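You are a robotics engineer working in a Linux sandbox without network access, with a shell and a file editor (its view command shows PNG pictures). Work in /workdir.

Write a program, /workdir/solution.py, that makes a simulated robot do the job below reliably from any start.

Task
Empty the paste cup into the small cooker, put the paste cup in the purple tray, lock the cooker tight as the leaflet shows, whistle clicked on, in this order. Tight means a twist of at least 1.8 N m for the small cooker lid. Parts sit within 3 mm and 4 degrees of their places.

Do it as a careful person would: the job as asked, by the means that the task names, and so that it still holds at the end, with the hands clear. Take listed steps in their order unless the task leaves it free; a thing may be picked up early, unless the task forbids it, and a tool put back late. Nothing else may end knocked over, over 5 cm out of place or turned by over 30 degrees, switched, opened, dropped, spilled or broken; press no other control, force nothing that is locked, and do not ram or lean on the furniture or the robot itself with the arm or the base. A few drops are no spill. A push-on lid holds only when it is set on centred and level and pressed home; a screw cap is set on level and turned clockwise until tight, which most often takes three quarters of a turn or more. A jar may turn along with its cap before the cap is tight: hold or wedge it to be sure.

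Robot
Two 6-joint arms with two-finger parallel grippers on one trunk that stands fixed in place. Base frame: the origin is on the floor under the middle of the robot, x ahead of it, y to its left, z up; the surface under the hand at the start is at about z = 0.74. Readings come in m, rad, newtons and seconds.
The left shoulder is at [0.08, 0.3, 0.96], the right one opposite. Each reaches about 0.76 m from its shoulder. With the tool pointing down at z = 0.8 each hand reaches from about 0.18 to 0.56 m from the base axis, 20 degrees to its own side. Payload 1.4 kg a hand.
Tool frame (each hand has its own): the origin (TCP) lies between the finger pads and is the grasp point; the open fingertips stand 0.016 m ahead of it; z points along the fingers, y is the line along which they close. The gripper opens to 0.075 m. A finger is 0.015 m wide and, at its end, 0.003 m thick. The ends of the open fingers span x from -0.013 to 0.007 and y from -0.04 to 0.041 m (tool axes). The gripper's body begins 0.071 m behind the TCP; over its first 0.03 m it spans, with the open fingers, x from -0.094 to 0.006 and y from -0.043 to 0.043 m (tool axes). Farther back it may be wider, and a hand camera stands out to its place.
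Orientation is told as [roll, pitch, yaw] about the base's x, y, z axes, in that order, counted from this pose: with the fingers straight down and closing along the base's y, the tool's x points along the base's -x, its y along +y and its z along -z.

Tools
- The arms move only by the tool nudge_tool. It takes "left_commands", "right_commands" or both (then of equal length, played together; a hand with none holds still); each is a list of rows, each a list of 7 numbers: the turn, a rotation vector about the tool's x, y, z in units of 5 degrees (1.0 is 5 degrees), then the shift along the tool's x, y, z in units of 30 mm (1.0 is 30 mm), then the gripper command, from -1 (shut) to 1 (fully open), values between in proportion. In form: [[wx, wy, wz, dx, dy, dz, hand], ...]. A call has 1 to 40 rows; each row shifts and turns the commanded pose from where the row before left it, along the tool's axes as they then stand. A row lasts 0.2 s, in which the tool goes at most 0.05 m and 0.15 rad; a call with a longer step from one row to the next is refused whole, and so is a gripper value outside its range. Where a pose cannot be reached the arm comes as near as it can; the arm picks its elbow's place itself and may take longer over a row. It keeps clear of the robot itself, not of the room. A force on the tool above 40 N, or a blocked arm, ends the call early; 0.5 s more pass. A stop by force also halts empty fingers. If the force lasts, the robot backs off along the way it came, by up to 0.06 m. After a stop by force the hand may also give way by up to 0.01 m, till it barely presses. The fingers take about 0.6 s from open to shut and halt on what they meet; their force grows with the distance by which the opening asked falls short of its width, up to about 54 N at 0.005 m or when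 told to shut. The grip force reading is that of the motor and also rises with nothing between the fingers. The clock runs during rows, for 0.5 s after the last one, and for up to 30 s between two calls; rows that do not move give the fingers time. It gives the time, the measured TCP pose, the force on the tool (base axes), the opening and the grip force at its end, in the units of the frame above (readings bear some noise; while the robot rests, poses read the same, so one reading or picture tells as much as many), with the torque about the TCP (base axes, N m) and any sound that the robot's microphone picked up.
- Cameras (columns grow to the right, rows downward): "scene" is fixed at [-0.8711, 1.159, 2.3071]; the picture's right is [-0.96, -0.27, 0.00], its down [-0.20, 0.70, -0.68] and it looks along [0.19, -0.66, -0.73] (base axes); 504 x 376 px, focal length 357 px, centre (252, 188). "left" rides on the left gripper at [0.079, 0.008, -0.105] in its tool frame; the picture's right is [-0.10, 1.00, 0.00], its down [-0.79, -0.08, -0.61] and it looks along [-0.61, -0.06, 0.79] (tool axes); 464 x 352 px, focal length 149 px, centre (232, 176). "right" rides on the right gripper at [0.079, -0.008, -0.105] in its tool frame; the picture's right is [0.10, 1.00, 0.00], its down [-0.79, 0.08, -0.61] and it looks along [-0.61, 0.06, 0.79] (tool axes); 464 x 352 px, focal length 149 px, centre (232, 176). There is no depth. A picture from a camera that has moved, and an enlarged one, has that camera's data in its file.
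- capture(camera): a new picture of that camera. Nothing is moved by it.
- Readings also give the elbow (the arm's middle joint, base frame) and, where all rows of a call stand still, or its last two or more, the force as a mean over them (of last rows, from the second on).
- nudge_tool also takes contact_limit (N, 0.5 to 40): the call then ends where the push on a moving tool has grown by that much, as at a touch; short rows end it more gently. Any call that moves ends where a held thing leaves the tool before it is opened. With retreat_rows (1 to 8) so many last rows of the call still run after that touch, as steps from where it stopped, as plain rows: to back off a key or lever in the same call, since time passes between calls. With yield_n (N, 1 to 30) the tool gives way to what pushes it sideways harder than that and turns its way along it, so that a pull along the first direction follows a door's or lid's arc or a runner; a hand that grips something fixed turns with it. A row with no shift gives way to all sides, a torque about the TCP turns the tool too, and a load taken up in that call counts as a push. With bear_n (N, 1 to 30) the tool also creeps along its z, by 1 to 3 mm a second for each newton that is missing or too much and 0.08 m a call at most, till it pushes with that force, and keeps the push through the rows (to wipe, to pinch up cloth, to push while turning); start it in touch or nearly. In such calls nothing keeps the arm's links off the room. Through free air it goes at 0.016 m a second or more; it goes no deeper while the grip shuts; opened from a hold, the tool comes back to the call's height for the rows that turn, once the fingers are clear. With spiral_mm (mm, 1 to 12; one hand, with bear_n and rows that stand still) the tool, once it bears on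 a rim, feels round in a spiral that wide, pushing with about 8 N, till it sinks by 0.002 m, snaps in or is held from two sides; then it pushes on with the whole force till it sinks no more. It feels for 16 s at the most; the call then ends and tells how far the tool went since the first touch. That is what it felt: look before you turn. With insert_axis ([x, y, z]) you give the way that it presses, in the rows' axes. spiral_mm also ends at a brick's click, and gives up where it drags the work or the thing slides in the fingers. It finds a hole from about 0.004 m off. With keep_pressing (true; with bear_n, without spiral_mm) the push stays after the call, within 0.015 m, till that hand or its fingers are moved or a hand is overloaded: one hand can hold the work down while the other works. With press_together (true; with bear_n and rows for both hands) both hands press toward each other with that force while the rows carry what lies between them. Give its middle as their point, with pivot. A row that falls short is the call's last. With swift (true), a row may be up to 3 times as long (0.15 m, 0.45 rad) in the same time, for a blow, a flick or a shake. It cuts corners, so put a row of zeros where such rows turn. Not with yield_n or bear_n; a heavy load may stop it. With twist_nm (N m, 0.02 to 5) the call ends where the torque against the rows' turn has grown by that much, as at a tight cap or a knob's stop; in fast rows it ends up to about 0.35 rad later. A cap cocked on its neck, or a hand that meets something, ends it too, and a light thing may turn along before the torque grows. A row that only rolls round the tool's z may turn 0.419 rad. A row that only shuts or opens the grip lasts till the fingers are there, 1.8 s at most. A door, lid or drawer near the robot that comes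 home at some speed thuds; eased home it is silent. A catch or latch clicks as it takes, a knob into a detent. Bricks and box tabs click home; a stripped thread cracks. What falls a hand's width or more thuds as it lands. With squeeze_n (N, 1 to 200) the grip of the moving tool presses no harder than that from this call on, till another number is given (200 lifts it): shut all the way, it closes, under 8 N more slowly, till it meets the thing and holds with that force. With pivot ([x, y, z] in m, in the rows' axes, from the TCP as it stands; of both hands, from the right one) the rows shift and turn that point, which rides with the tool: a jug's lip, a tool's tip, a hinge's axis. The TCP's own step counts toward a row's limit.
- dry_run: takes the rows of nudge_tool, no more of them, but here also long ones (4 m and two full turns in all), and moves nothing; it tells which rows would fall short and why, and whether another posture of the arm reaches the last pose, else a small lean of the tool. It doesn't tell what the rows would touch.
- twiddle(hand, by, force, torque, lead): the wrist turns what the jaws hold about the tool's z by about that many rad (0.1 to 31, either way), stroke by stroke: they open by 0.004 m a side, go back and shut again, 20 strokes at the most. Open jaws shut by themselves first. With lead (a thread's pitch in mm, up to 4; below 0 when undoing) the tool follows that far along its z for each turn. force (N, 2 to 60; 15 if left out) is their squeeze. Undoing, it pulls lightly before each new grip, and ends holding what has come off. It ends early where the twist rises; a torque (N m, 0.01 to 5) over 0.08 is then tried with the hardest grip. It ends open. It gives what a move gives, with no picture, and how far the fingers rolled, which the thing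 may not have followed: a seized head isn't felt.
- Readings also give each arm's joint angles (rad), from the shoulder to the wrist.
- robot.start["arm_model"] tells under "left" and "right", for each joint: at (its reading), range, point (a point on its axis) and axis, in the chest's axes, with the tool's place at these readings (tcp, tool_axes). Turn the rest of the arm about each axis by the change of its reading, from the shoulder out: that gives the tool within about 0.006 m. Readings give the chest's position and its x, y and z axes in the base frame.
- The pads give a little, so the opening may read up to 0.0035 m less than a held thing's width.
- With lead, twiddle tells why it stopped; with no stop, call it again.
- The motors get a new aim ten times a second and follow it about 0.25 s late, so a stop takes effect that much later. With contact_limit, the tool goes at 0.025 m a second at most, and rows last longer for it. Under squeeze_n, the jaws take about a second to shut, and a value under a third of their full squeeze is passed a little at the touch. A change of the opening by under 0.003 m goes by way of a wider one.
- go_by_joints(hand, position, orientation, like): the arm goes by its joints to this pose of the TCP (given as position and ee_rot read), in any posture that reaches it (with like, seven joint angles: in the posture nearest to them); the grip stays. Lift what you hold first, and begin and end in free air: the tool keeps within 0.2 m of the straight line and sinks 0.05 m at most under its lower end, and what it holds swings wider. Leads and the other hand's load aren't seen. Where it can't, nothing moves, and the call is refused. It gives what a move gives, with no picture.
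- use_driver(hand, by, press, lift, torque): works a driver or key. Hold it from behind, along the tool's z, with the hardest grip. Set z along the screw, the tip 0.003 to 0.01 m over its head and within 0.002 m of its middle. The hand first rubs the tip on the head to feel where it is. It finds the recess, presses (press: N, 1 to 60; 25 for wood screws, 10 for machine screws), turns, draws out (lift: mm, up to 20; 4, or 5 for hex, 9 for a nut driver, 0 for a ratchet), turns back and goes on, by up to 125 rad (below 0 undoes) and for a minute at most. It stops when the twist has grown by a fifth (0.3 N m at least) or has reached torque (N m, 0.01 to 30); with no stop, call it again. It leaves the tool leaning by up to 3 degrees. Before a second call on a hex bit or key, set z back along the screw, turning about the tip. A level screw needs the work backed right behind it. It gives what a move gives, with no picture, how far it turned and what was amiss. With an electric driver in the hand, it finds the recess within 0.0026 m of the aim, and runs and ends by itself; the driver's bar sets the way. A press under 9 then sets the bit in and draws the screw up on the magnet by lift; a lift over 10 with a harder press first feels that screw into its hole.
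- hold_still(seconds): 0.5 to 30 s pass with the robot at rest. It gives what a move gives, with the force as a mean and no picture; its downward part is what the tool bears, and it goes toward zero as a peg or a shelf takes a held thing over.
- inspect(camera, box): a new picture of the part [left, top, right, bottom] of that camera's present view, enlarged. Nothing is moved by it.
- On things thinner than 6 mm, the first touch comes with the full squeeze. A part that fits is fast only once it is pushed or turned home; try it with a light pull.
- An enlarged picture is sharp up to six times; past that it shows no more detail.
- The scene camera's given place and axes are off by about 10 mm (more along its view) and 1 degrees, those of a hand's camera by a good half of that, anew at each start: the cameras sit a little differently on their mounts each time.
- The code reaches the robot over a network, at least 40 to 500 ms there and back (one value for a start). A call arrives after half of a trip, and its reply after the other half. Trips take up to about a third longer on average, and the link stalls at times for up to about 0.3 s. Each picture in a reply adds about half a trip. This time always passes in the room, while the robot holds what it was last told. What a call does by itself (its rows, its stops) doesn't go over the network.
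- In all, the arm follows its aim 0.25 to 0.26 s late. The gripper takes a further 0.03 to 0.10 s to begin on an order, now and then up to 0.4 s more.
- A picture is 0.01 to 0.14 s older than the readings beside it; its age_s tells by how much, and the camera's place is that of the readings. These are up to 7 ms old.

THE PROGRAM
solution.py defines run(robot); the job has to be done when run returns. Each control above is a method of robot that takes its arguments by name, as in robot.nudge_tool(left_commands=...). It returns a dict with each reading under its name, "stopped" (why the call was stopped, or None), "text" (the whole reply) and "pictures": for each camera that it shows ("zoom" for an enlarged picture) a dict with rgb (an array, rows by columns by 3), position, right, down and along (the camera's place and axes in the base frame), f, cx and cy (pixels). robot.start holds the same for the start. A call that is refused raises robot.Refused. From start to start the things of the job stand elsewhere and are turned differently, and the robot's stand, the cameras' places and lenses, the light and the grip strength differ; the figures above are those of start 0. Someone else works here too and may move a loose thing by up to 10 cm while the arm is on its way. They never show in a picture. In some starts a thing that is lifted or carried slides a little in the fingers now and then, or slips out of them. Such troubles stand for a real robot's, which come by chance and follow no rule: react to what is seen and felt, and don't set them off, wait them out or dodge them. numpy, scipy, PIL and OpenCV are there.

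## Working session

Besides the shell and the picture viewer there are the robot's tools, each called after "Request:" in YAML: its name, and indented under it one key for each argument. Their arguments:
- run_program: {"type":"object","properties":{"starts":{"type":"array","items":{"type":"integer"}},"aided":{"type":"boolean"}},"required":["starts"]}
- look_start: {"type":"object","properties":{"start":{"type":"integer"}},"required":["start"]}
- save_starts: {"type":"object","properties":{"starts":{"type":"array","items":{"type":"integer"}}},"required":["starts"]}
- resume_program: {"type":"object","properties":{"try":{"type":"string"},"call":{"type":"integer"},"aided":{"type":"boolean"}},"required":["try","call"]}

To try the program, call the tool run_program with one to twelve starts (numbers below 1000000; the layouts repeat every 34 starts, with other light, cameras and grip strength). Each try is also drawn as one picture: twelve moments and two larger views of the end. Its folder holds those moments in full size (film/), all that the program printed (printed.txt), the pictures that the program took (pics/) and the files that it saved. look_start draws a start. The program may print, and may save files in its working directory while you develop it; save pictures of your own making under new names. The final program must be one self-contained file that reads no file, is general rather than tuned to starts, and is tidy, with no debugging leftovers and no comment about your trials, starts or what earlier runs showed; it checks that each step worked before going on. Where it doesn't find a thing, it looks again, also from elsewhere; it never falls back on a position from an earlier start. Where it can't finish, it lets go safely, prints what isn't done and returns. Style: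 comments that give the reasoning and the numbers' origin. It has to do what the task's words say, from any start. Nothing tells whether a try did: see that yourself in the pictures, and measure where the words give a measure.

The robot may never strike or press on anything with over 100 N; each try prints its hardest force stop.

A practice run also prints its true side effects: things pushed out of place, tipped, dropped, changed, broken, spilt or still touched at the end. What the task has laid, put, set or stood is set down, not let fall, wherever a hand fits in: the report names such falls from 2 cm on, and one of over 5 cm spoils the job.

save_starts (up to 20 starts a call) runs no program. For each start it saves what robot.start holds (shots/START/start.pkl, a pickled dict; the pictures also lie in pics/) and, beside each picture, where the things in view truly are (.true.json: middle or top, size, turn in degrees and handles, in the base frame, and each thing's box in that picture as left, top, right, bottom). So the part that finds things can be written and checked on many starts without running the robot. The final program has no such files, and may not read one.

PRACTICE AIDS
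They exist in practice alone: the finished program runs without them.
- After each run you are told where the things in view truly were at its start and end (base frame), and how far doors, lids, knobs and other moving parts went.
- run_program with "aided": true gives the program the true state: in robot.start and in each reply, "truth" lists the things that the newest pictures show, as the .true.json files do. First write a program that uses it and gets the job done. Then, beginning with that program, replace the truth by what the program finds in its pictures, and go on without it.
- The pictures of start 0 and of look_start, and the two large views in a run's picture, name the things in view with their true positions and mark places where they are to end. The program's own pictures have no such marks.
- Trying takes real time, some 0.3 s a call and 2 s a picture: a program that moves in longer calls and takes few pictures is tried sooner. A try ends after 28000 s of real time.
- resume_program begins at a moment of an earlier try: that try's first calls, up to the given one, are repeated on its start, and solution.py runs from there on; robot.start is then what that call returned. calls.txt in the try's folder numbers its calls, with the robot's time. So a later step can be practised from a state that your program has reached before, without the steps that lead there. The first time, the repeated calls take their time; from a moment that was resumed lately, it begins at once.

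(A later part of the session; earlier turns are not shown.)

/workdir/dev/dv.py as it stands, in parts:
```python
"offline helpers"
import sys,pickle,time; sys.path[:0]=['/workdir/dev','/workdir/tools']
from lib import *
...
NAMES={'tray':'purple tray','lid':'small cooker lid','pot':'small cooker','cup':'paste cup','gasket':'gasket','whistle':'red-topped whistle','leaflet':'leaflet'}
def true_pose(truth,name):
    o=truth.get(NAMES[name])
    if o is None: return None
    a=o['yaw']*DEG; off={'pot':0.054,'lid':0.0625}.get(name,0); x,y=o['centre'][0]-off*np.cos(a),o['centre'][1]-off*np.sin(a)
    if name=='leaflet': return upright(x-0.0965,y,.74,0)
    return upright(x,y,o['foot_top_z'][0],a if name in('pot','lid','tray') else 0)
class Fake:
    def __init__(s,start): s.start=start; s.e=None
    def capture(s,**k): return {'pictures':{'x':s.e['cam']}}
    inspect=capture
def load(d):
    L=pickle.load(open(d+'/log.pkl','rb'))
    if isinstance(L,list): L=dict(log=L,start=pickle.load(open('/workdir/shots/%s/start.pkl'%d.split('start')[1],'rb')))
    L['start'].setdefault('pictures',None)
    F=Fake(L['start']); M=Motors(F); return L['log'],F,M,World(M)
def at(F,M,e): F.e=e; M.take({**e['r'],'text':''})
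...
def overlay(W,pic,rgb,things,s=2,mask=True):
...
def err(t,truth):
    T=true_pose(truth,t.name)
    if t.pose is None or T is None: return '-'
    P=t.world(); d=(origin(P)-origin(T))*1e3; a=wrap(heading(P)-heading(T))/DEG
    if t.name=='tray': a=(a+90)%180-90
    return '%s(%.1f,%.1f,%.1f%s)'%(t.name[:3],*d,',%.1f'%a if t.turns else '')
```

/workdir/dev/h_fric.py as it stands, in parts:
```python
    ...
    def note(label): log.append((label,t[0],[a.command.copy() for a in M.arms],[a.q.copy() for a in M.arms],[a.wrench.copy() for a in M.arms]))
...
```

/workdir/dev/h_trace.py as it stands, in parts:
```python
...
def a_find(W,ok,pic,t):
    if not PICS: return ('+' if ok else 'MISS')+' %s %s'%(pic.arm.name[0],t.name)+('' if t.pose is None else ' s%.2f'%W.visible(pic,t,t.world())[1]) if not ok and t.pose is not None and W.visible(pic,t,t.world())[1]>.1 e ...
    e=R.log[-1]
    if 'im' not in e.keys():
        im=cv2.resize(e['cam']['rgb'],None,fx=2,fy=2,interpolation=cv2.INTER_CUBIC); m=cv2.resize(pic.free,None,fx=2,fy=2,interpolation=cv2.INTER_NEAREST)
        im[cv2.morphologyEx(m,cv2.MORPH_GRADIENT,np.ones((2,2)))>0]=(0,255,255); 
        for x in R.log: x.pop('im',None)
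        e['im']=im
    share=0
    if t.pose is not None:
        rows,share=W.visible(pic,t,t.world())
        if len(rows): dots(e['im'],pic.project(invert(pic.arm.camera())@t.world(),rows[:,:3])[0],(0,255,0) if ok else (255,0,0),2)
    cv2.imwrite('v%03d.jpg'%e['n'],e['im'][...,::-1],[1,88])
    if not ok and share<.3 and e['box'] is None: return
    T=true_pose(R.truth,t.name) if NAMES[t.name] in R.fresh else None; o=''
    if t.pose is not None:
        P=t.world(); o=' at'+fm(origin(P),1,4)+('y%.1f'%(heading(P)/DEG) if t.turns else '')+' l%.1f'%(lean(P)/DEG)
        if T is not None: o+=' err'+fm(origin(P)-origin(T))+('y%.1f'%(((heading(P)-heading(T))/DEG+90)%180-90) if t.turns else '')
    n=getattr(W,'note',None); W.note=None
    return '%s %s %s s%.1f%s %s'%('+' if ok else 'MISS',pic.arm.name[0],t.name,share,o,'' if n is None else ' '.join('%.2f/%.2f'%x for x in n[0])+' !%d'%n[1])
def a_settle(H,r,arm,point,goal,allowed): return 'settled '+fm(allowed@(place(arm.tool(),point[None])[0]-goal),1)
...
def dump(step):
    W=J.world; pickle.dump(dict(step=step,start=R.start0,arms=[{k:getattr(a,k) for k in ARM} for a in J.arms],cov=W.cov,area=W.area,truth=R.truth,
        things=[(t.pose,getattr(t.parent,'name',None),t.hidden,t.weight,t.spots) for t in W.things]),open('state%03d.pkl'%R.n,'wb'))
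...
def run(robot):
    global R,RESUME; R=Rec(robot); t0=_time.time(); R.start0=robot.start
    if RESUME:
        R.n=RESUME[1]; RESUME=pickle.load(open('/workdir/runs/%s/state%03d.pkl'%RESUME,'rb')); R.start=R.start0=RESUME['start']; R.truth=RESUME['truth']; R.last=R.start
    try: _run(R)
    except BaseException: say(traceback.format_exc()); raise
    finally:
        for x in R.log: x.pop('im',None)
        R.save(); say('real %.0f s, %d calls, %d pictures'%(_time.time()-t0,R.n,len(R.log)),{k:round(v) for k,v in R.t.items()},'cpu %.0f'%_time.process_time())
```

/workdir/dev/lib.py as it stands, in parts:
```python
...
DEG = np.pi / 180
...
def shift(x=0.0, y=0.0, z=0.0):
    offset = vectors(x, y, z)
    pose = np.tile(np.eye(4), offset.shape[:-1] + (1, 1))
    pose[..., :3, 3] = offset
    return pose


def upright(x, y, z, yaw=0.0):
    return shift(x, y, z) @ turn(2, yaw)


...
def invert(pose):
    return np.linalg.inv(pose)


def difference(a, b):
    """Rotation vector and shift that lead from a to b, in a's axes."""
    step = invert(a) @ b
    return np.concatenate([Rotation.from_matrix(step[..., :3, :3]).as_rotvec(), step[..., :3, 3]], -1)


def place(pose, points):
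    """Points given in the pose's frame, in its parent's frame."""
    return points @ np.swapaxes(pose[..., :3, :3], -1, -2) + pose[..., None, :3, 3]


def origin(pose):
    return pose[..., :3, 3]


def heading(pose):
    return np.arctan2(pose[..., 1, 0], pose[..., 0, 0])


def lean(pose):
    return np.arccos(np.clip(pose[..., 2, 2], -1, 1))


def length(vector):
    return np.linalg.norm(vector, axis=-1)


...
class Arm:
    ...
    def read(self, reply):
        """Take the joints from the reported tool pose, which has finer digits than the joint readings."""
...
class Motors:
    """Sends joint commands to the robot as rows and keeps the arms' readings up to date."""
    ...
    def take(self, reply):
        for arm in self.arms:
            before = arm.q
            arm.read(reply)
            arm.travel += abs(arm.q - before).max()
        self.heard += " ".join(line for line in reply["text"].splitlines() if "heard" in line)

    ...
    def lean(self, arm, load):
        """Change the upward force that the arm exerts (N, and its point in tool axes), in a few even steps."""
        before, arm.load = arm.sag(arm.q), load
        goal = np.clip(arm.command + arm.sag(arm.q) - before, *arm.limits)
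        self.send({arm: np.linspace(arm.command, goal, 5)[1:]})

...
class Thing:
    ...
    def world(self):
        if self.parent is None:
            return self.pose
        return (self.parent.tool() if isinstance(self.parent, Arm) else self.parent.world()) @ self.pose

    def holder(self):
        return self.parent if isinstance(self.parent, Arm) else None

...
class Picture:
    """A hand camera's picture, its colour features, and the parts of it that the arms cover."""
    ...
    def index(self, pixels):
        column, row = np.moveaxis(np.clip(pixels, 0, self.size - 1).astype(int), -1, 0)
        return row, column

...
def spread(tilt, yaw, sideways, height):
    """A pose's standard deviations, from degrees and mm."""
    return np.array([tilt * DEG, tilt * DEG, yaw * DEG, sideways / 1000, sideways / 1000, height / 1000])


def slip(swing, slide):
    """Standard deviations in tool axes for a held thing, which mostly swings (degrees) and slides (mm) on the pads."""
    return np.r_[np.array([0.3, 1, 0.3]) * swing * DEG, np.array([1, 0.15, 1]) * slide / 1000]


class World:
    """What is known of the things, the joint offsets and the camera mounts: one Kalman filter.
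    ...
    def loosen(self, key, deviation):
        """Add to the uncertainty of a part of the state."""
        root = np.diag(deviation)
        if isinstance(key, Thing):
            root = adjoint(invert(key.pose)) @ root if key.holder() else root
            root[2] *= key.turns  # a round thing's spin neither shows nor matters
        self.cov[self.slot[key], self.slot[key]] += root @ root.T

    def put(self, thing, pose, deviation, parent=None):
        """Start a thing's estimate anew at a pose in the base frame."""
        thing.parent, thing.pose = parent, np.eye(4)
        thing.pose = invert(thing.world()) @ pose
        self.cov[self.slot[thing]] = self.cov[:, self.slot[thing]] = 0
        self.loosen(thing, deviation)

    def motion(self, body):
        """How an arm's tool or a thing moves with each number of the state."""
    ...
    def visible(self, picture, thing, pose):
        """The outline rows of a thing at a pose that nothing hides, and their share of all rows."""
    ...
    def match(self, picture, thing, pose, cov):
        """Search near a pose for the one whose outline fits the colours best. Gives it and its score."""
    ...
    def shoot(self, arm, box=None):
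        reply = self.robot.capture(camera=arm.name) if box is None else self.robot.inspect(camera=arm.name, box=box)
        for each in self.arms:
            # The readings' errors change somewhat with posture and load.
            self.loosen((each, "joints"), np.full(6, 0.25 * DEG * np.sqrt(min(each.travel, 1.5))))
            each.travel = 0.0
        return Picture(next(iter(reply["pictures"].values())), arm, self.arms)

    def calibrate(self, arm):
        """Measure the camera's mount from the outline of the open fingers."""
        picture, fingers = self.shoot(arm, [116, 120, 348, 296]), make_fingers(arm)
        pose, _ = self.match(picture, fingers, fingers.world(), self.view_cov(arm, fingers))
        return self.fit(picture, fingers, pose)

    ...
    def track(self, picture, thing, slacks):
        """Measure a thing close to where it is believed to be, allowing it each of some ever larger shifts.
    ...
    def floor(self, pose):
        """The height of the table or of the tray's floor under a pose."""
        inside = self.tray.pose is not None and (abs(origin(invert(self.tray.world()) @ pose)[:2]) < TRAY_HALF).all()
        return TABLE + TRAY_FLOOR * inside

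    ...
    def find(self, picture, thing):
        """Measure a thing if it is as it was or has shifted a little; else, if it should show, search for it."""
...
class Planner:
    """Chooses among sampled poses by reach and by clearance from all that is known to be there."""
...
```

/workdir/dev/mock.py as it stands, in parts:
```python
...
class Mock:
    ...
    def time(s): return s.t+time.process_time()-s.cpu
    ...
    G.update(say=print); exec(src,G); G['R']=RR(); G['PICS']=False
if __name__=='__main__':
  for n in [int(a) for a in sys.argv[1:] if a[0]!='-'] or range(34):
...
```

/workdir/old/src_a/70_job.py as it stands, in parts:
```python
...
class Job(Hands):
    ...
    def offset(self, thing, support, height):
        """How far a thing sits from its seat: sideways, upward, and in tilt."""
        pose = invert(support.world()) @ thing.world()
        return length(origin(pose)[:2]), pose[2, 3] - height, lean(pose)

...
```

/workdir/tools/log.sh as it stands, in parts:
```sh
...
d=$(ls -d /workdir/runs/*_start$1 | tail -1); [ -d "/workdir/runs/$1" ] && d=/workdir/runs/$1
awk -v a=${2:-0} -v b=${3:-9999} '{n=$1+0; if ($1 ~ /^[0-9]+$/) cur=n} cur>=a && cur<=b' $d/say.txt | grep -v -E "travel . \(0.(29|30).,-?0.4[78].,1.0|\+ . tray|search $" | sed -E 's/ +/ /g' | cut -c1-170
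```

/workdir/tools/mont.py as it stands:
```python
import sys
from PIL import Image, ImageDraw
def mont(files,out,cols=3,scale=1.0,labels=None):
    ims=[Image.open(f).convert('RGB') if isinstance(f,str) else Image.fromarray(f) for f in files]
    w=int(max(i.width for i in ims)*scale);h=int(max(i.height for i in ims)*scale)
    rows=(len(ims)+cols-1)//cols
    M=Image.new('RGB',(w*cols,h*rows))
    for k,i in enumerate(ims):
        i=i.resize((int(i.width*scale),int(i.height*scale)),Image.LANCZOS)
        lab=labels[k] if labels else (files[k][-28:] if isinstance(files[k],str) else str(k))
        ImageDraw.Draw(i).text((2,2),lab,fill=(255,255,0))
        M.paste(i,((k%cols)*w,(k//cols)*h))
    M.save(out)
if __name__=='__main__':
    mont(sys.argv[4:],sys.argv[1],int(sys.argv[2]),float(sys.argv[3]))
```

```bash
cd /workdir && sed -i 's/^NAMES=/wrap=lambda a:(a+np.pi)%(2*np.pi)-np.pi\nNAMES=/' dev/dv.py && cat > dev/replay.py <<'E'
"replay.py rundir from to [things] [-v n,n]: the vision again on logged pictures; from must be a step start"
import sys,re; sys.path[:0]=['/workdir/dev']
from dv import *
def restore(d,n,M,W):
    S=pickle.load(open(d+'/state%03d.pkl'%n,'rb')); W.cov,W.area=S['cov'],S['area']; by={x.name:x for x in (*W.things,*M.arms)}
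    for a,x in zip(M.arms,S['arms']): a.__dict__.update(x)
    for t,(t.pose,p,t.hidden,t.weight,t.spots) in zip(W.things,S['things']): t.parent=by.get(p)
def steps(d): return [(int(m[1]),m[2]) for m in re.finditer(r'^ *(\d+) +[\d.]+ (survey|empty_cup|stow_cup|seat_gasket|set_lid|tighten|click_whistle)',open(d+'/say.txt').read(),re.M)]
def replay(d,a,b,names=None,show=(),hook=None,quiet=False):
    L=pickle.load(open(d+'/log.pkl','rb')); pics={e['n']:e for e in L['log']}
    L['start']['pictures']=None; F=Fake(L['start']); M=Motors(F); W=World(M); P=Planner(W); restore(d,a,M,W); by={t.name:t for t in W.things}; ims=[]; out=[]
    moves=dict(L.get('moves',[])); text=open(d+'/say.txt').read().splitlines(); picking=None
    for l in text:
        m=re.match(r' *(\d+) +[\d.]+ +(.*)',l)
        if not m: continue
        n,w=int(m[1]),m[2].split()
        if n<a or n>b or not w: continue
        for k in sorted(moves):
            if k<=n:
                r=moves.pop(k)
                if k>a: M.take({**r,'text':''})
        if w[0]=='pick': picking=by[w[2]]
        if w[0]=='lower' and w[1]=='lid': W.gasket.hidden=True
        if w[0]=='jaws' and w[2]=='0' and picking:
            arm=M.arms[w[1]=='r']; t=picking; picking=None; tools=P.holds[t].tools.reshape(-1,4,4); here=invert(t.world())@arm.tool()
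            tool=tools[np.argmin(length(difference(here,tools)[:,:3]))]
            if 'moves' in L: grip=invert(here); grip=shift(y=-(grip@tool)[1,3])@grip
            else: grip=invert(invert(t.world())@shift(z=.002*(t is W.gasket))@t.world()@tool)
            W.put(t,arm.tool()@grip,np.hypot(slip(1.5,1),spread(1,1,.3,0)),arm)
        if w[0]=='release':
            t=by[w[1]]; sup=by.get(w[2]) if len(w)>2 else None
            if sup is None: W.put(t,upright(*origin(t.world())[:2],W.floor(t.world()),heading(t.world())),spread(.3,3,4,.5))
            else: W.put(t,t.world(),spread(2,2,2,2),sup)
        if w[0] in('+','MISS') and n>a and n in pics:
            e=pics[n]; t=by[w[2]]; arm=M.arms[e['h']=='right']
            if 'pic' not in e:
                for x in pics.values(): x.pop('pic',None)
                at(F,M,e); e['pic']=W.shoot(arm)
            W.note=None; t0=time.time(); ok=W.find(e['pic'],t); T=true_pose(e['truth'],t.name) if NAMES[t.name] in e['fresh'] else None
            if hook: hook(W,e,t,ok)
            if names and t.name not in names: continue
            o=''
            if t.pose is not None and T is not None:
                sup=W.lid if t is W.whistle else W.pot; S=true_pose(e['truth'],sup.name); er=(origin(t.world())-origin(T))*1e3
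                low=place(t.world(),t.skin)[:,2].min(); er[2]=(low-T[2,3])*1e3
                o='err(%.1f,%.1f,%.1f) l%.1f'%(*er,lean(t.world())/DEG)
                if t is not sup and length(origin(T-S)[:2])<.03: o+=' REL(%.1f,%.1f)'%tuple(er[:2]-origin(sup.world()-S)[:2]*1e3)
            out.append('%d %s %s %s%s s%.1f %s %s'%(n,'+' if ok else 'MISS',e['h'][0],t.name,'*' if t.holder() else '',0 if t.pose is None else W.visible(e['pic'],t,t.world())[1],o,'' if W.note is None else ' '.join('%.2f/%.2f'%x for x in W.note[0])+' !%d'%W.note[1]))
            if not quiet: print(out[-1],flush=True)
            if n in show: ims=[x for x in ims if x[0]!=n]+[(n,overlay(W,e['pic'],e['cam']['rgb'],[x for x in W.things[1:6] if not x.hidden]))]
    if ims: mont([x[1] for x in ims],'/workdir/tmp/m.png',2,.8)
    return out
if __name__=='__main__':
    A=sys.argv[1:]; show=()
    if '-v' in A: i=A.index('-v'); show=[int(x) for x in A[i+1].split(',')]; A=A[:i]
    d='/workdir/runs/'+A[0]; a=int(A[1]) if A[1].isdigit() else [n for n,s in steps(d) if s==A[1]][0]
    replay(d,a,int(A[2]) if A[2][0]!='+' else a+int(A[2]),A[3].split(',') if len(A)>3 else None,show)
E
export OMP_NUM_THREADS=1; (python3 tmp/t1.py 2>&1 | cut -c1-330 > tmp/t1.txt &) ; python3 dev/replay.py 026_start5 set_lid 91 lid,pot -v 81,87,88,91; echo; python3 dev/replay.py 026_start2 set_lid 99 lid;  sleep 30; cat tmp/t1.txt
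```

```text
72 + r lid s0.7 err(-12.1,-11.8,-1.0) l0.8 0.89/0.84 0.36/0.67 !12
74 + r lid s0.6 err(-15.5,-10.0,-1.0) l0.7 0.70/0.79 0.73/0.69 !3
78 + r lid* s0.4 err(-11.9,-8.6,-3.3) l2.7 0.74/0.43 0.41/1.15 !1
81 + l lid* s0.7 err(-10.7,2.8,12.8) l2.6 REL(-4.6,8.5) 0.63/0.56 0.87/0.77 !1
81 + l pot s0.5 err(-6.0,-5.8,-0.3) l0.3 0.68/0.70 1.00/0.92 !3
82 + r lid* s0.4 err(-11.6,1.3,10.8) l3.4 REL(-5.5,6.8) 0.67/0.59 0.90/0.76 !1
87 + l pot s0.4 err(-5.7,-5.4,-0.3) l0.3 0.64/0.44 0.98/0.81 !3
87 + l lid* s0.8 err(-8.1,-4.5,1.8) l1.9 REL(-2.3,0.9) 0.84/0.60 0.94/0.87 !4
88 MISS r pot s0.3 err(-5.8,-5.3,-0.3) l0.3 0.39/0.27 0.95/1.12 !26
88 + r lid* s0.4 err(-7.8,-3.2,7.1) l0.5 REL(-1.8,2.2) 0.62/0.53 0.52/0.85 !2
91 + l lid* s0.8 err(-7.8,-1.8,2.7) l2.5 REL(-1.7,3.6) 0.85/0.58 1.00/0.89 !2
91 + l pot s0.4 err(-6.1,-5.6,-0.3) l0.3 0.68/0.31 0.92/0.86 !1

66 + r lid s0.7 err(3.5,1.6,-0.5) l0.3 0.92/0.89 0.81/0.43 !2
68 + r lid s0.6 err(3.2,2.0,-0.4) l0.3 0.71/0.88 0.42/0.45 !1
72 + r lid* s0.4 err(4.7,1.4,4.4) l1.5 0.74/0.77 0.73/0.70 !1
76 + l lid* s0.7 err(-3.2,4.3,-0.7) l2.0 REL(-1.4,1.6) 0.82/0.50 0.74/0.75 !4
77 + r lid* s0.4 err(-2.4,3.6,-2.0) l2.4 REL(-0.8,1.0) 0.59/0.60 0.14/0.65 !3
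80 + l lid* s0.7 err(-1.4,3.7,0.5) l1.4 REL(0.0,1.3) 0.89/0.53 0.95/0.83 !5
81 + r lid* s0.4 err(-1.2,3.9,1.4) l1.1 REL(0.5,1.5) 0.53/0.35 0.28/0.76 !1
86 + l lid* s0.7 err(-0.1,0.3,5.6) l5.0 REL(1.2,-2.3) 0.79/0.51 0.95/0.84 !0
87 + r lid* s0.4 err(-0.0,0.9,6.0) l4.9 REL(1.0,-1.2) 0.49/0.45 0.47/0.75 !4
91 + l lid* s0.7 err(-1.0,2.2,-0.3) l1.6 REL(0.1,-0.0) 0.79/0.51 0.97/0.83 !1
92 + r lid* s0.4 err(-2.8,3.6,-1.0) l2.7 REL(-1.7,2.1) 0.56/0.48 0.14/0.63 !2
95 + l lid* s0.7 err(-1.0,1.6,0.8) l2.0 REL(-0.3,-0.3) 0.88/0.53 0.97/0.84 !1
96 + r lid* s0.4 err(-0.9,2.5,0.8) l2.2 REL(-0.3,1.2) 0.56/0.44 0.45/0.62 !1
99 + l lid* s0.7 err(-2.8,2.1,-1.2) l0.4 REL(-2.0,1.0) 0.83/0.53 0.92/0.84 !1
```

View /workdir/tmp/m.png

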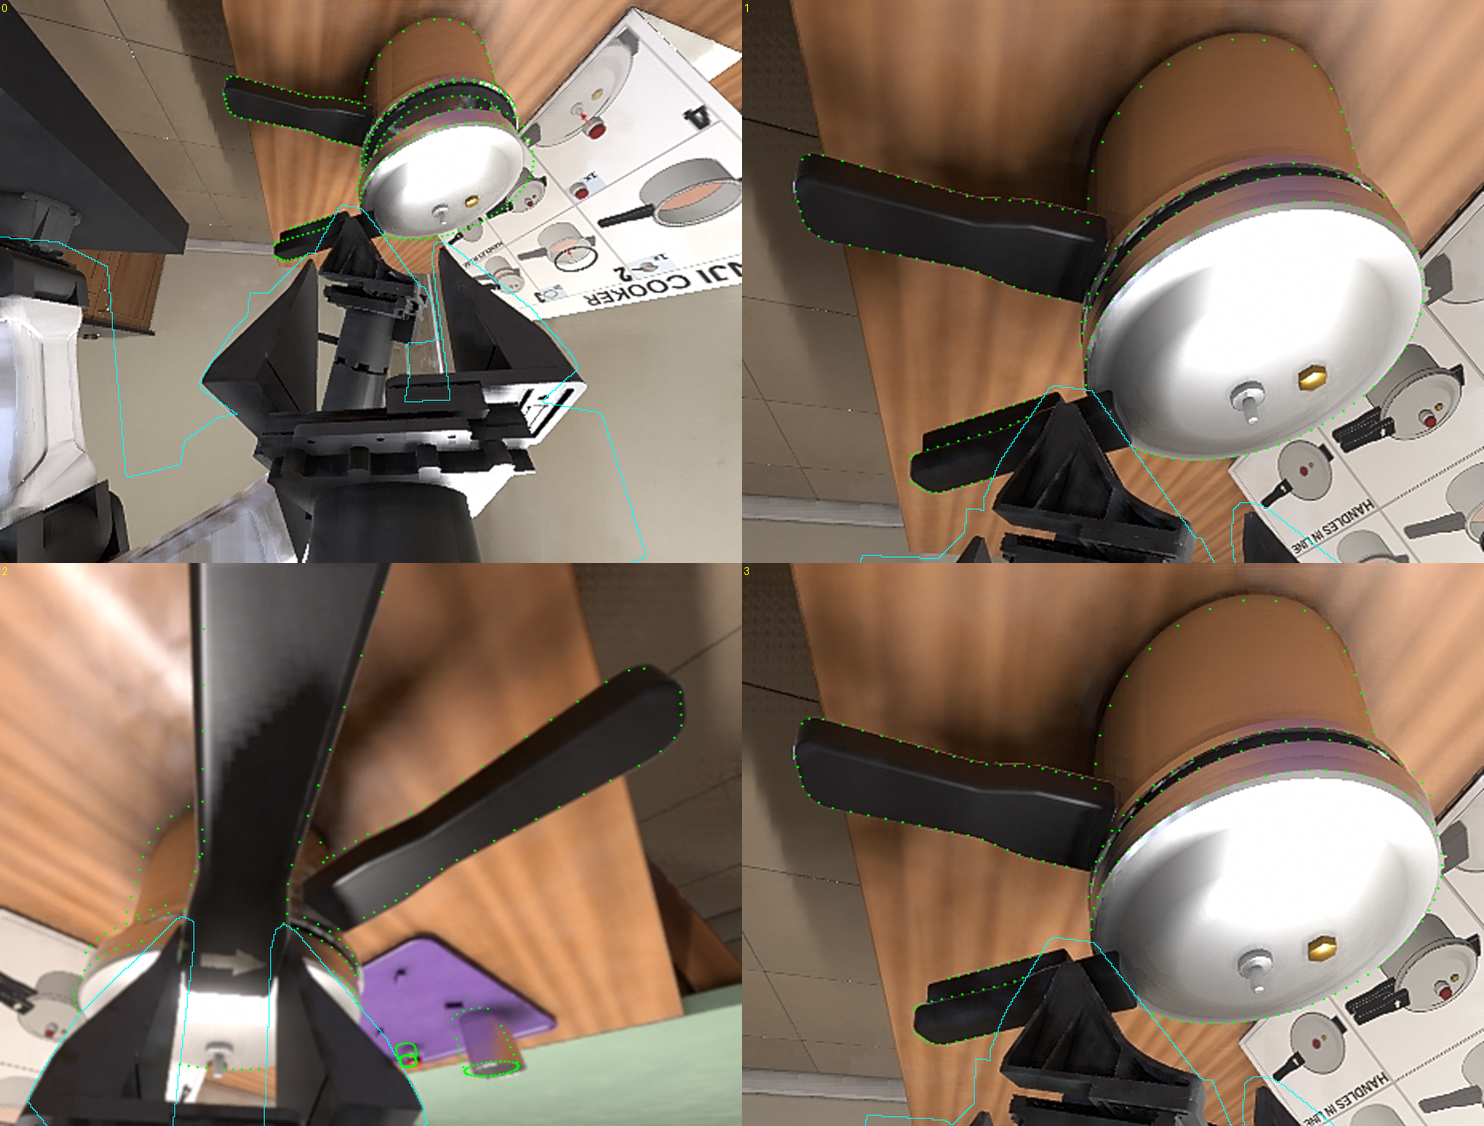

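```bash
cd /workdir && sleep 100; cat tmp/t1.txt
```

```text
start0 |2 lea tra gas whi |3 lid pot cup |4 |5 |6 |7 |8 |9 
      tra(-7.1,4.0,0.1,0.3) lid(1.2,5.3,-0.1,0.4) pot(-2.3,4.5,0.1,0.8) cup(-1.5,4.6,-0.0) gas(-7.0,5.7,0.3) whi(-7.7,2.8,-0.1) lea(-6.5,93.0,0.0) 13
start1 |2 lea tra pot gas whi |3 lid cup |4 |5 |6 |7 |8 |9 
      tra(-6.2,2.2,-0.1,0.9) lid(4.6,4.8,-0.2,0.2) pot(-0.6,2.0,-0.1,0.7) cup(2.3,3.2,0.4) gas(-5.2,2.5,0.2) whi(-6.8,3.3,0.0) lea(-12.5,-1.0,0.0) 12
start10 |2 lea tra pot cup gas whi |3 lid |4 |5 |6 |7 |8 |9 
      tra(-0.9,2.6,-0.3,0.4) lid(9.1,2.9,-0.3,1.2) pot(4.9,3.1,-0.1,0.7) cup(6.3,2.2,0.4) gas(-1.1,2.9,0.5) whi(-2.5,3.4,0.2) lea(7.5,-21.0,0.0) 11
start11 |2 lea tra pot gas whi |3 cup |4 lid |5 |6 |7 |8 |9 
      tra(4.2,-5.8,-0.0,-1.5) lid(-14.1,-2.5,-0.0,-1.8) pot(-4.6,-4.5,0.1,-1.7) cup(-9.4,-0.7,0.0) gas(4.9,-6.9,-1.2) whi(8.0,-3.2,0.0) lea(13.5,7.0,0.0) 11
start13 |2 lea tra gas |3 lid pot cup |4 |5 |6 |7 whi |8 |9 
      tra(-14.3,7.2,0.3,1.0) lid(-0.4,6.3,-0.1,0.9) pot(-4.8,6.2,0.2,1.0) cup(-3.3,5.5,-0.0) gas(-13.9,5.5,-0.1) whi(-14.2,7.7,-0.3) lea(-42.5,-77.0,0.0) 13
start2 |2 lea tra gas |3 lid pot cup whi |4 |5 |6 |7 |8 |9 
      tra(-4.2,-2.2,-0.6,-0.2) lid(-2.1,0.3,-0.2,-0.4) pot(-2.0,-0.4,0.2,0.2) cup(-2.2,0.3,0.0) gas(-3.2,1.0,0.8) whi(-3.4,0.3,0.1) lea(29.5,-33.0,0.0) 13
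start3 |2 lea tra gas whi |3 lid pot cup |4 |5 |6 |7 |8 |9 
      tra(-4.7,8.3,-0.4,0.9) lid(10.3,9.2,0.1,1.6) pot(4.7,10.5,0.0,1.5) cup(8.4,8.4,0.3) gas(-3.6,9.9,0.6) whi(-7.2,10.7,0.3) lea(13.5,-9.0,0.0) 13
start5 |2 lea tra pot gas whi |3 lid cup |4 |5 |6 |7 |8 |9 
      tra(-4.0,-10.9,-0.1,-1.6) lid(-26.3,-7.7,0.2,-1.7) pot(-11.4,-8.6,0.1,-1.2) cup(-18.0,-6.6,-0.2) gas(-5.9,-8.9,0.1) whi(-1.7,-10.5,0.1) lea(-43.5,-1.0,0.0) 13
start6 |2 lea tra pot gas |3 lid cup |4 whi |5 |6 |7 |8 |9 
      tra(-7.5,-5.1,-0.1,-1.0) lid(-22.5,-4.7,-0.5,-0.5) pot(-13.7,-5.6,0.3,-0.9) cup(-16.8,-1.8,1.6) gas(-7.5,-4.3,1.0) whi(-8.5,-7.5,-0.1) lea(15.5,-1.0,0.0) 12
start7 |2 lea tra pot gas |3 lid |4 cup whi |5 |6 |7 |8 |9 
      tra(-5.6,7.6,0.1,1.6) lid(10.5,8.9,-0.2,1.0) pot(4.8,7.2,-0.4,0.9) cup(7.4,6.7,0.6) gas(-5.1,6.5,-0.4) whi(-5.1,9.0,-0.1) lea(23.5,51.0,0.0) 13
start8 |2 lea tra pot gas whi |3 lid cup |4 |5 |6 |7 |8 |9 
      tra(-12.1,1.1,0.1,0.2) lid(-4.8,0.6,-0.1,0.9) pot(-8.0,2.0,0.1,-0.2) cup(-7.3,1.6,-0.0) gas(-11.3,1.1,-0.0) whi(-13.2,0.2,-0.1) lea(51.5,8.0,0.0) 12
start9 |2 lea tra gas |3 lid pot cup |4 whi |5 |6 |7 |8 |9 
      tra(-3.4,-1.5,-0.4,-0.1) lid(-8.9,-1.0,-0.1,-0.8) pot(-5.5,-2.9,0.1,-0.4) cup(-8.3,0.7,0.0) gas(-3.1,-2.1,1.7) whi(-1.7,-1.2,0.4) lea(-6.5,75.0,0.0) 12
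```

```bash
cd /workdir && cat > tmp/e1.py <<'E'
"true camera pose for each picture from things at their true places; then joint offsets that explain it"
import sys,glob; sys.path[:0]=['dev']
from replay import *
import re
for d in sys.argv[1:]:
    d='runs/'+d; L=pickle.load(open(d+'/log.pkl','rb')); L['start']['pictures']=None; F=Fake(L['start']); M=Motors(F); W=World(M); out=[]
    for e in L['log'][:2]: at(F,M,e); W.calibrate(M.arms[e['h']=='right'])
    for a in M.arms:
        s=W.slot[a,'mount']; W.cov[s]=0; W.cov[:,s]=0
    for e in L['log'][2:]:
        at(F,M,e); arm=M.arms[e['h']=='right']; W.cov[:]=0; W.loosen((arm,'joints'),np.full(6,1.5*DEG)); use=[]
        for t in W.things[1:6]:
            T=true_pose(e['truth'],t.name); t.pose=None
            if T is not None:
                o=e['truth'][NAMES[t.name]]
                if T[2,3]<.76 and o['tilt']<1 and not(t is not W.gasket and T[2,3]>.745) or (t is W.lid and abs(T[2,3]-.838)<.0015 and arm.width>0 and all(abs(a.width-.039)>.003 for a in M.arms)):
                    W.put(t,T,spread(.1,.4,.4,.3)); use+=[t]*(NAMES[t.name] in e['fresh'])
        pic=Picture(e['cam'],arm,M.arms); seen=[]
        for t in use:
            if W.visible(pic,t,t.world())[1]>.35 and W.track(pic,t,[np.zeros(6)]): seen.append(t.name)
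        if len(seen)>=2 or set(seen)&{'pot','lid'}:
            c=W.motion(arm); out.append(dict(n=e['n'],h=e['h'],q=arm.q-arm.offset,off=arm.offset.copy(),cov=W.cov[W.slot[arm,'joints'],W.slot[arm,'joints']].copy(),w=arm.width,seen=seen))
    pickle.dump(out,open('tmp/off_%s.pkl'%d[5:],'wb'))
E
export OMP_NUM_THREADS=1; python3 tmp/e1.py 026_start5 026_start2 & python3 tmp/e1.py 026_start0 026_start4; wait; python3 - <<'E'
import pickle,numpy as np
np.set_printoptions(precision=1,suppress=True,linewidth=200,floatmode='fixed',sign=' ')
O=pickle.load(open('/workdir/tmp/off_026_start5.pkl','rb'))
for h in ('right','left'):
    for o in [o for o in O if o['h']==h][:24]: print(h[0],'%3d'%o['n'],np.degrees(o['q']).round().astype(int),np.degrees(o['off']),'sd',np.degrees(np.sqrt(np.diag(o['cov']))),'%.0f'%(o['w']*1e3),''.join(s[0] for s in o['seen']))
E
```

```text
r   4 [  0 -95  73   3   0   0] [-1.3  2.3 -1.3  2.9  1.2  3.9] sd [ 0.2  0.4  0.5  0.3  0.1  0.2] 75 lpcgw
r   7 [ 36 -77  58   2 -11  30] [-1.8  2.0 -1.8  3.9  0.7  2.9] sd [ 0.2  0.3  0.5  0.3  0.1  0.2] 75 lpcgw
r  11 [ -1 -91 128 -96  -1  -3] [-1.4  4.4 -3.5  3.6  2.7  4.1] sd [ 0.2  0.3  0.3  0.4  0.4  0.2] 75 pc
r  22 [ 29 -52  55 -20 -25  76] [-1.4  2.5 -3.0  4.4  1.1  4.7] sd [ 0.2  0.5  0.8  0.8  0.4  1.1] 52 p
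r  47 [ 49 -27  21 -36   8 -16] [-1.8  3.0 -3.6  5.8  1.0  2.8] sd [ 0.2  0.5  1.0  0.6  0.4  0.2] 30 cgw
r  60 [ 31 -71  89 -63   0  -4] [-1.4  2.1 -1.6  3.8  0.8  4.2] sd [ 0.3  0.4  0.6  0.4  0.9  1.1] 6 p
r  65 [ 31 -68  95 -73  -1  -3] [-1.8  2.4 -2.6  4.9  1.4  3.1] sd [ 0.1  0.1  0.2  0.3  0.2  0.1] 6 pcw
r  70 [ 31 -73  85 -56  -1  -4] [-1.6  2.9 -3.1  5.7  1.2  3.6] sd [ 0.1  0.2  0.4  0.4  0.2  0.1] 30 pcw
r  72 [-29 -56  67 -35  -8  17] [ 1.0  3.7 -4.8  5.5  0.7  4.9] sd [ 0.3  0.4  0.8  0.7  0.4  0.5] 70 l
r  74 [-30 -53  77 -47  -9  16] [ 1.0  3.5 -5.2  6.1  1.0  6.2] sd [ 0.2  0.3  0.5  0.5  0.3  0.5] 70 l
r  82 [ 16 -72  82 -31   5 -23] [ 0.4  3.8 -5.5  6.8 -1.0  5.6] sd [ 0.7  0.6  1.0  0.7  0.6  0.9] 39 cw
r  88 [ 16 -73  90 -41   5 -23] [ 0.5  3.4 -6.0  7.6 -1.3  5.3] sd [ 0.7  0.6  0.9  0.7  0.6  0.9] 39 cw
r 101 [ 17 -71  80 -29   5 -23] [ 0.6  3.6 -6.8  8.0 -1.8  5.4] sd [ 0.7  0.6  1.0  0.7  0.6  0.9] 39 cw
r 106 [ 16 -68  82 -33   7 -23] [ 1.6  4.0 -8.0  9.3 -2.1  6.2] sd [ 0.7  0.6  1.0  0.8  0.6  0.9] 39 cw
r 110 [ 17 -71  87 -38   5 -21] [ 0.8  3.9 -7.8  9.2 -2.1  5.0] sd [ 0.7  0.6  1.0  0.7  0.6  0.9] 39 cw
r 114 [ 17 -71  87 -38   5 -21] [ 0.4  4.1 -7.9  9.2 -1.7  4.6] sd [ 0.7  0.6  0.9  0.7  0.6  0.9] 39 cw
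r 119 [ 17 -71  86 -36   4 -23] [ 1.0  3.7 -8.2  9.6 -2.3  5.3] sd [ 0.7  0.6  1.0  0.7  0.6  0.9] 39 cw
r 134 [  0 -99  76  -1   1  -5] [-1.6  4.7 -5.0  5.9  1.2  4.0] sd [ 0.2  0.5  0.7  0.6  0.2  0.3] 70 lcw
r 162 [  0 -98  76  -2   1  -4] [ 0.8  5.0 -4.6  3.4 -1.5  1.4] sd [ 0.7  0.7  1.0  0.7  0.6  0.8] 0 p
r 220 [  1 -99  75  -2   0  -5] [-2.5  4.0 -3.9  4.9  1.7  3.0] sd [ 0.3  0.6  0.8  0.6  0.2  0.3] 0 pc
r 224 [ 39 -79  62  -2 -12  30] [-4.9  4.4 -3.2  3.7  3.9  0.7] sd [ 0.3  0.5  0.9  0.6  0.3  0.4] 0 pc
r 244 [-30 -86  73   3   2 -36] [ 0.0  2.7 -0.8  2.4  1.9  5.1] sd [ 0.3  0.5  0.7  0.5  0.2  0.3] 0 pc
r 255 [  0 -98  76  -2   0  -5] [-2.6  5.6 -0.9  0.7  3.1  2.7] sd [ 0.3  0.6  0.8  0.6  0.2  0.3] 0 pc
r 259 [ 38 -79  62  -2 -11  29] [-3.9  2.5 -0.3  1.8  2.6  1.1] sd [ 0.3  0.5  0.9  0.6  0.3  0.4] 0 pc
l   5 [  0 -95  72   3   0   0] [ 0.5 -0.3  0.0  0.5  0.1 -3.4] sd [ 0.3  0.4  0.6  0.4  0.2  0.3] 75 pcgw
l   9 [-36 -75  58   2  10 -30] [ 0.4 -0.1 -0.0  0.6  0.3 -3.7] sd [ 0.2  0.3  0.5  0.3  0.1  0.2] 75 lpcgw
l  23 [-73 -95 106 -56  35 -27] [ 0.1 -0.3  0.7  0.4  0.4 -3.7] sd [ 0.2  0.2  0.3  0.3  0.2  0.2] 75 lpg
l  34 [ 11 -58  58 -27 -23  42] [ 0.3  0.4  0.7 -0.7  0.0 -3.9] sd [ 0.2  0.7  0.9  0.8  0.5  0.3] 75 gw
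l  43 [-14 -52  52  -4  -4  56] [ 0.4 -0.2  0.5 -0.1  0.5 -3.8] sd [ 0.2  0.4  0.8  0.6  0.2  0.3] 75 cgw
l  59 [-21 -64  52 -11 -41  62] [ 0.4 -0.4  0.6  0.6  0.7 -3.1] sd [ 0.3  0.6  0.9  0.7  0.4  0.6] 75 p
l  64 [-21 -64  52 -10 -41  62] [ 0.5 -0.7  1.1  0.3  0.7 -3.2] sd [ 0.2  0.5  0.9  0.6  0.3  0.5] 75 p
l  69 [-21 -64  52 -11 -41  62] [ 1.0 -0.8  1.3  0.5  0.2 -3.1] sd [ 0.3  0.5  0.9  0.7  0.3  0.6] 75 p
l  81 [-43 -54  39 -17 -16  26] [ 0.7 -0.9  2.2 -0.4 -0.4 -3.2] sd [ 0.3  0.5  0.9  0.6  0.5  0.5] 75 p
l  96 [  1 -94  71   3   0   3] [ 1.1 -0.9  0.8  0.2 -0.2 -2.6] sd [ 0.3  0.5  0.6  0.4  0.3  0.4] 75 pcw
l 100 [-43 -54  38 -16 -15  26] [ 0.8 -1.0  2.3 -0.6 -0.3 -3.3] sd [ 0.3  0.5  0.9  0.6  0.5  0.5] 75 p
l 127 [-43 -54  37 -16 -15  26] [-0.1 -0.9  1.5  0.1  1.2 -3.7] sd [ 0.3  0.4  0.8  0.6  0.5  0.5] 75 l
l 188 [  6 -54  76 -59 -33  41] [-0.1 -0.0 -0.1  0.8  0.9 -4.0] sd [ 0.3  0.4  0.7  0.8  0.6  0.5] 55 cw
l 205 [-44 -39  40 -49   0   2] [-0.6  0.0 -0.4  1.8  1.7 -2.2] sd [ 0.1  0.4  0.8  0.6  0.5  0.4] 26 l
l 222 [  1 -96  72   1  -1   3] [-0.4  0.9 -2.3  2.3  1.0 -4.1] sd [ 0.5  0.8  0.8  0.6  0.5  0.6] 0 lc
l 226 [-35 -76  58   3   9 -30] [-0.2  0.4 -0.7  1.0  0.8 -4.3] sd [ 0.5  0.4  0.7  0.5  0.5  0.6] 0 lc
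l 234 [-14 -68  53   3   2 -11] [ 0.8  0.3 -0.0  0.2 -0.2 -3.3] sd [ 0.4  0.5  0.7  0.5  0.4  0.4] 0 lc
l 246 [ 32 -86  72   9  -2  35] [-0.4  1.6 -0.8 -0.0 -0.0 -3.7] sd [ 0.3  0.6  0.6  0.6  0.2  0.2] 0 lc
l 257 [  2 -96  72   3  -1   3] [ 0.7  0.4 -0.6  0.7  0.1 -3.2] sd [ 0.5  0.6  0.7  0.6  0.5  0.5] 55 lc
l 261 [-35 -76  57   2   8 -31] [ 0.3  0.2 -0.1  0.5  0.3 -3.7] sd [ 0.5  0.4  0.7  0.5  0.5  0.6] 55 lc
l 269 [-14 -67  53   3   3 -11] [ 0.7  0.5 -0.3  0.3 -0.3 -3.2] sd [ 0.3  0.5  0.7  0.6  0.4  0.4] 55 lc
l 281 [ 33 -87  73   9  -2  35] [-0.2  1.1 -1.0  0.6  0.2 -3.7] sd [ 0.3  0.7  0.6  0.6  0.2  0.3] 55 lc
l 289 [  2 -96  73   2  -2   4] [ 0.4  0.1 -0.6  1.0  0.4 -3.7] sd [ 0.5  0.6  0.7  0.5  0.4  0.5] 55 lc
l 293 [-34 -76  57   3   9 -30] [ 0.2 -0.1  0.1  0.5  0.4 -3.7] sd [ 0.5  0.5  0.7  0.5  0.5  0.6] 55 lc
```

```bash
cd /workdir && export OMP_NUM_THREADS=1; python3 tmp/e1.py 021_start5 021_start6 021_start11 & python3 tmp/e1.py 021_start13 021_start3 021_start7; wait; python3 - <<'E'
import pickle,numpy as np
np.set_printoptions(precision=1,suppress=True,linewidth=200,floatmode='fixed',sign=' ')
for f in ('021_start5','021_start6','021_start3','026_start2'):
  O=pickle.load(open('/workdir/tmp/off_%s.pkl'%f,'rb')); print(f)
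  for h in ('right','left')[:1+(f[2]=='1')]:
    for o in [o for o in O if o['h']==h][:13]: print(h[0],'%3d'%o['n'],np.degrees(o['q']).round().astype(int),np.degrees(o['off']),'sd %.1f'%np.degrees(np.sqrt(o['cov'][0,0])),'%.0f'%(o['w']*1e3),''.join(s[0] for s in o['seen']))
E
python3 dev/replay.py 026_start5 set_lid 74 lid -v 72,74
```

```text
021_start5
r   5 [  0 -95  72   3   0   1] [-1.3  2.3 -1.2  2.9  1.1  3.9] sd 0.2 75 lpcgw
r   8 [-21 -59  46   0   2 -11] [ 0.5  4.2 -5.8  5.7  0.8  5.4] sd 0.1 75 pc
r  12 [ 22 -62  47   5  -3  17] [-1.5  4.0 -5.3  5.8  0.6  3.5] sd 0.1 75 lpcgw
r  13 [ 22 -62  47   5  -3  17] [-1.6  4.2 -5.5  6.0  0.7  3.4] sd 0.2 75 pcg
l   4 [  0 -95  72   4   0   0] [ 0.5 -0.5  0.4  0.2  0.1 -3.5] sd 0.3 75 pcgw
l   7 [-35 -75  58   2  10 -34] [ 0.3 -0.2 -0.0  0.6  0.3 -3.7] sd 0.2 75 lpcgw
l  10 [  7 -66  57  -3  -2   7] [ 0.2  0.2 -0.1  0.3  0.2 -3.6] sd 0.4 75 gw
l  11 [  7 -66  57  -3  -2   7] [ 0.1  0.2  0.0  0.0  0.2 -3.5] sd 0.3 75 gw
021_start6
r   5 [  0 -95  72   3   0   0] [ 0.3  3.1 -1.7  3.7 -0.7  2.5] sd 0.1 75 lpcgw
r   8 [-21 -59  45   0   2 -11] [ 1.1  4.1 -6.0  6.7 -0.3  3.3] sd 0.2 75 lpc
r  12 [ 22 -62  47   5  -4  17] [-1.0  4.7 -6.1  6.8 -0.7  1.4] sd 0.1 75 lpcgw
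r  13 [ 22 -62  47   5  -4  17] [-1.0  5.1 -6.6  7.1 -0.6  1.0] sd 0.3 75 pc
l   4 [  0 -96  72   3   0   0] [ 1.2  0.5 -0.1  1.5 -1.1 -0.5] sd 0.2 75 lpcgw
l   7 [-35 -75  58   3  10 -34] [ 1.3  0.2 -0.2  1.9 -0.7 -0.3] sd 0.2 75 lpcgw
l  10 [  8 -66  56  -3  -2   7] [ 0.5  0.5 -0.6  1.9 -1.1 -1.1] sd 0.6 75 gw
021_start3
r   5 [  0 -95  72   3   0   0] [-0.6 -2.4  1.2 -1.6  0.8  1.3] sd 0.2 75 lpcgw
r   8 [-22 -59  46   1   2 -12] [-0.9 -2.6  3.2 -3.2  0.8  0.4] sd 0.1 75 lpc
r  12 [ 22 -63  48   5  -3  17] [ 0.4 -3.0  4.1 -3.7  0.4  2.3] sd 0.1 75 lpcgw
r  13 [ 22 -63  48   5  -3  17] [ 0.3 -3.1  4.3 -3.8  0.5  2.1] sd 0.1 75 pcg
l   4 [  0 -95  72   3   0  -1] [ 1.6  1.9 -1.1  2.5 -2.4 -1.2] sd 0.3 75 pcgw
l   7 [-35 -75  58   3  10 -34] [ 1.6  1.7 -1.3  3.2 -1.5 -1.0] sd 0.2 75 lpcgw
l  10 [  7 -66  56  -2  -2   7] [ 0.9  2.4 -2.7  3.4 -2.5 -1.6] sd 0.4 75 gw
l  11 [  7 -66  56  -2  -2   7] [ 0.9  3.1 -3.7  4.0 -2.3 -1.5] sd 0.3 75 gw
026_start2
r   4 [  0 -96  73   3   0   0] [ 1.0 -0.6  0.6  0.4 -1.0  0.0] sd 0.2 75 lpcgw
r   6 [ -4 -91 129 -93  -4   4] [ 0.8 -0.5  0.5  0.4 -1.0 -0.3] sd 0.1 75 lpc
r  42 [ 42 -51  66 -54  -2   5] [ 0.0  0.4  0.1  0.3 -1.3 -1.5] sd 0.2 30 cgw
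r  53 [  5 -64  78 -53  -1   6] [ 0.5  0.0 -0.4  1.5 -1.0 -1.4] sd 0.3 6 p
r  59 [  4 -61  85 -63  -1   5] [ 0.4 -0.2  0.4  0.5 -0.9  0.0] sd 0.2 6 p
r  64 [  5 -65  74 -47   0   5] [ 0.2  0.2  0.1  0.6 -0.3 -0.5] sd 0.1 30 pw
r  66 [-31 -48  54 -24  13 -36] [ 0.7 -0.4  0.9  0.2 -0.5 -0.3] sd 0.1 70 lp
r  77 [ 14 -67  76 -29  -1   8] [ 0.2  1.2  0.1 -0.7 -0.3 -0.5] sd 0.3 39 cw
r  81 [ 14 -68  86 -40  -1   9] [ 0.0  0.7 -0.1 -0.0 -0.8 -0.9] sd 0.1 39 pcw
r  87 [ 16 -68  87 -43  -7  10] [ 0.5  0.5  0.1 -0.0 -1.1 -0.4] sd 0.3 39 cw
r  92 [ 15 -68  86 -41  -2   8] [ 0.7  0.8 -0.2 -0.1 -0.9 -0.5] sd 0.3 39 cw
r  96 [ 15 -68  86 -41  -2   8] [ 0.7  1.2 -0.5 -0.3 -0.6 -0.6] sd 0.3 39 cw
r 110 [ -2 -97  74   2   2   0] [-0.2  0.3 -0.3  0.9 -0.3 -0.5] sd 0.3 70 lcw
72 + r lid s0.7 err(-12.1,-11.8,-1.0) l0.8 0.89/0.84 0.36/0.67 !12
74 + r lid s0.6 err(-15.5,-10.0,-1.0) l0.7 0.70/0.79 0.73/0.69 !3
```

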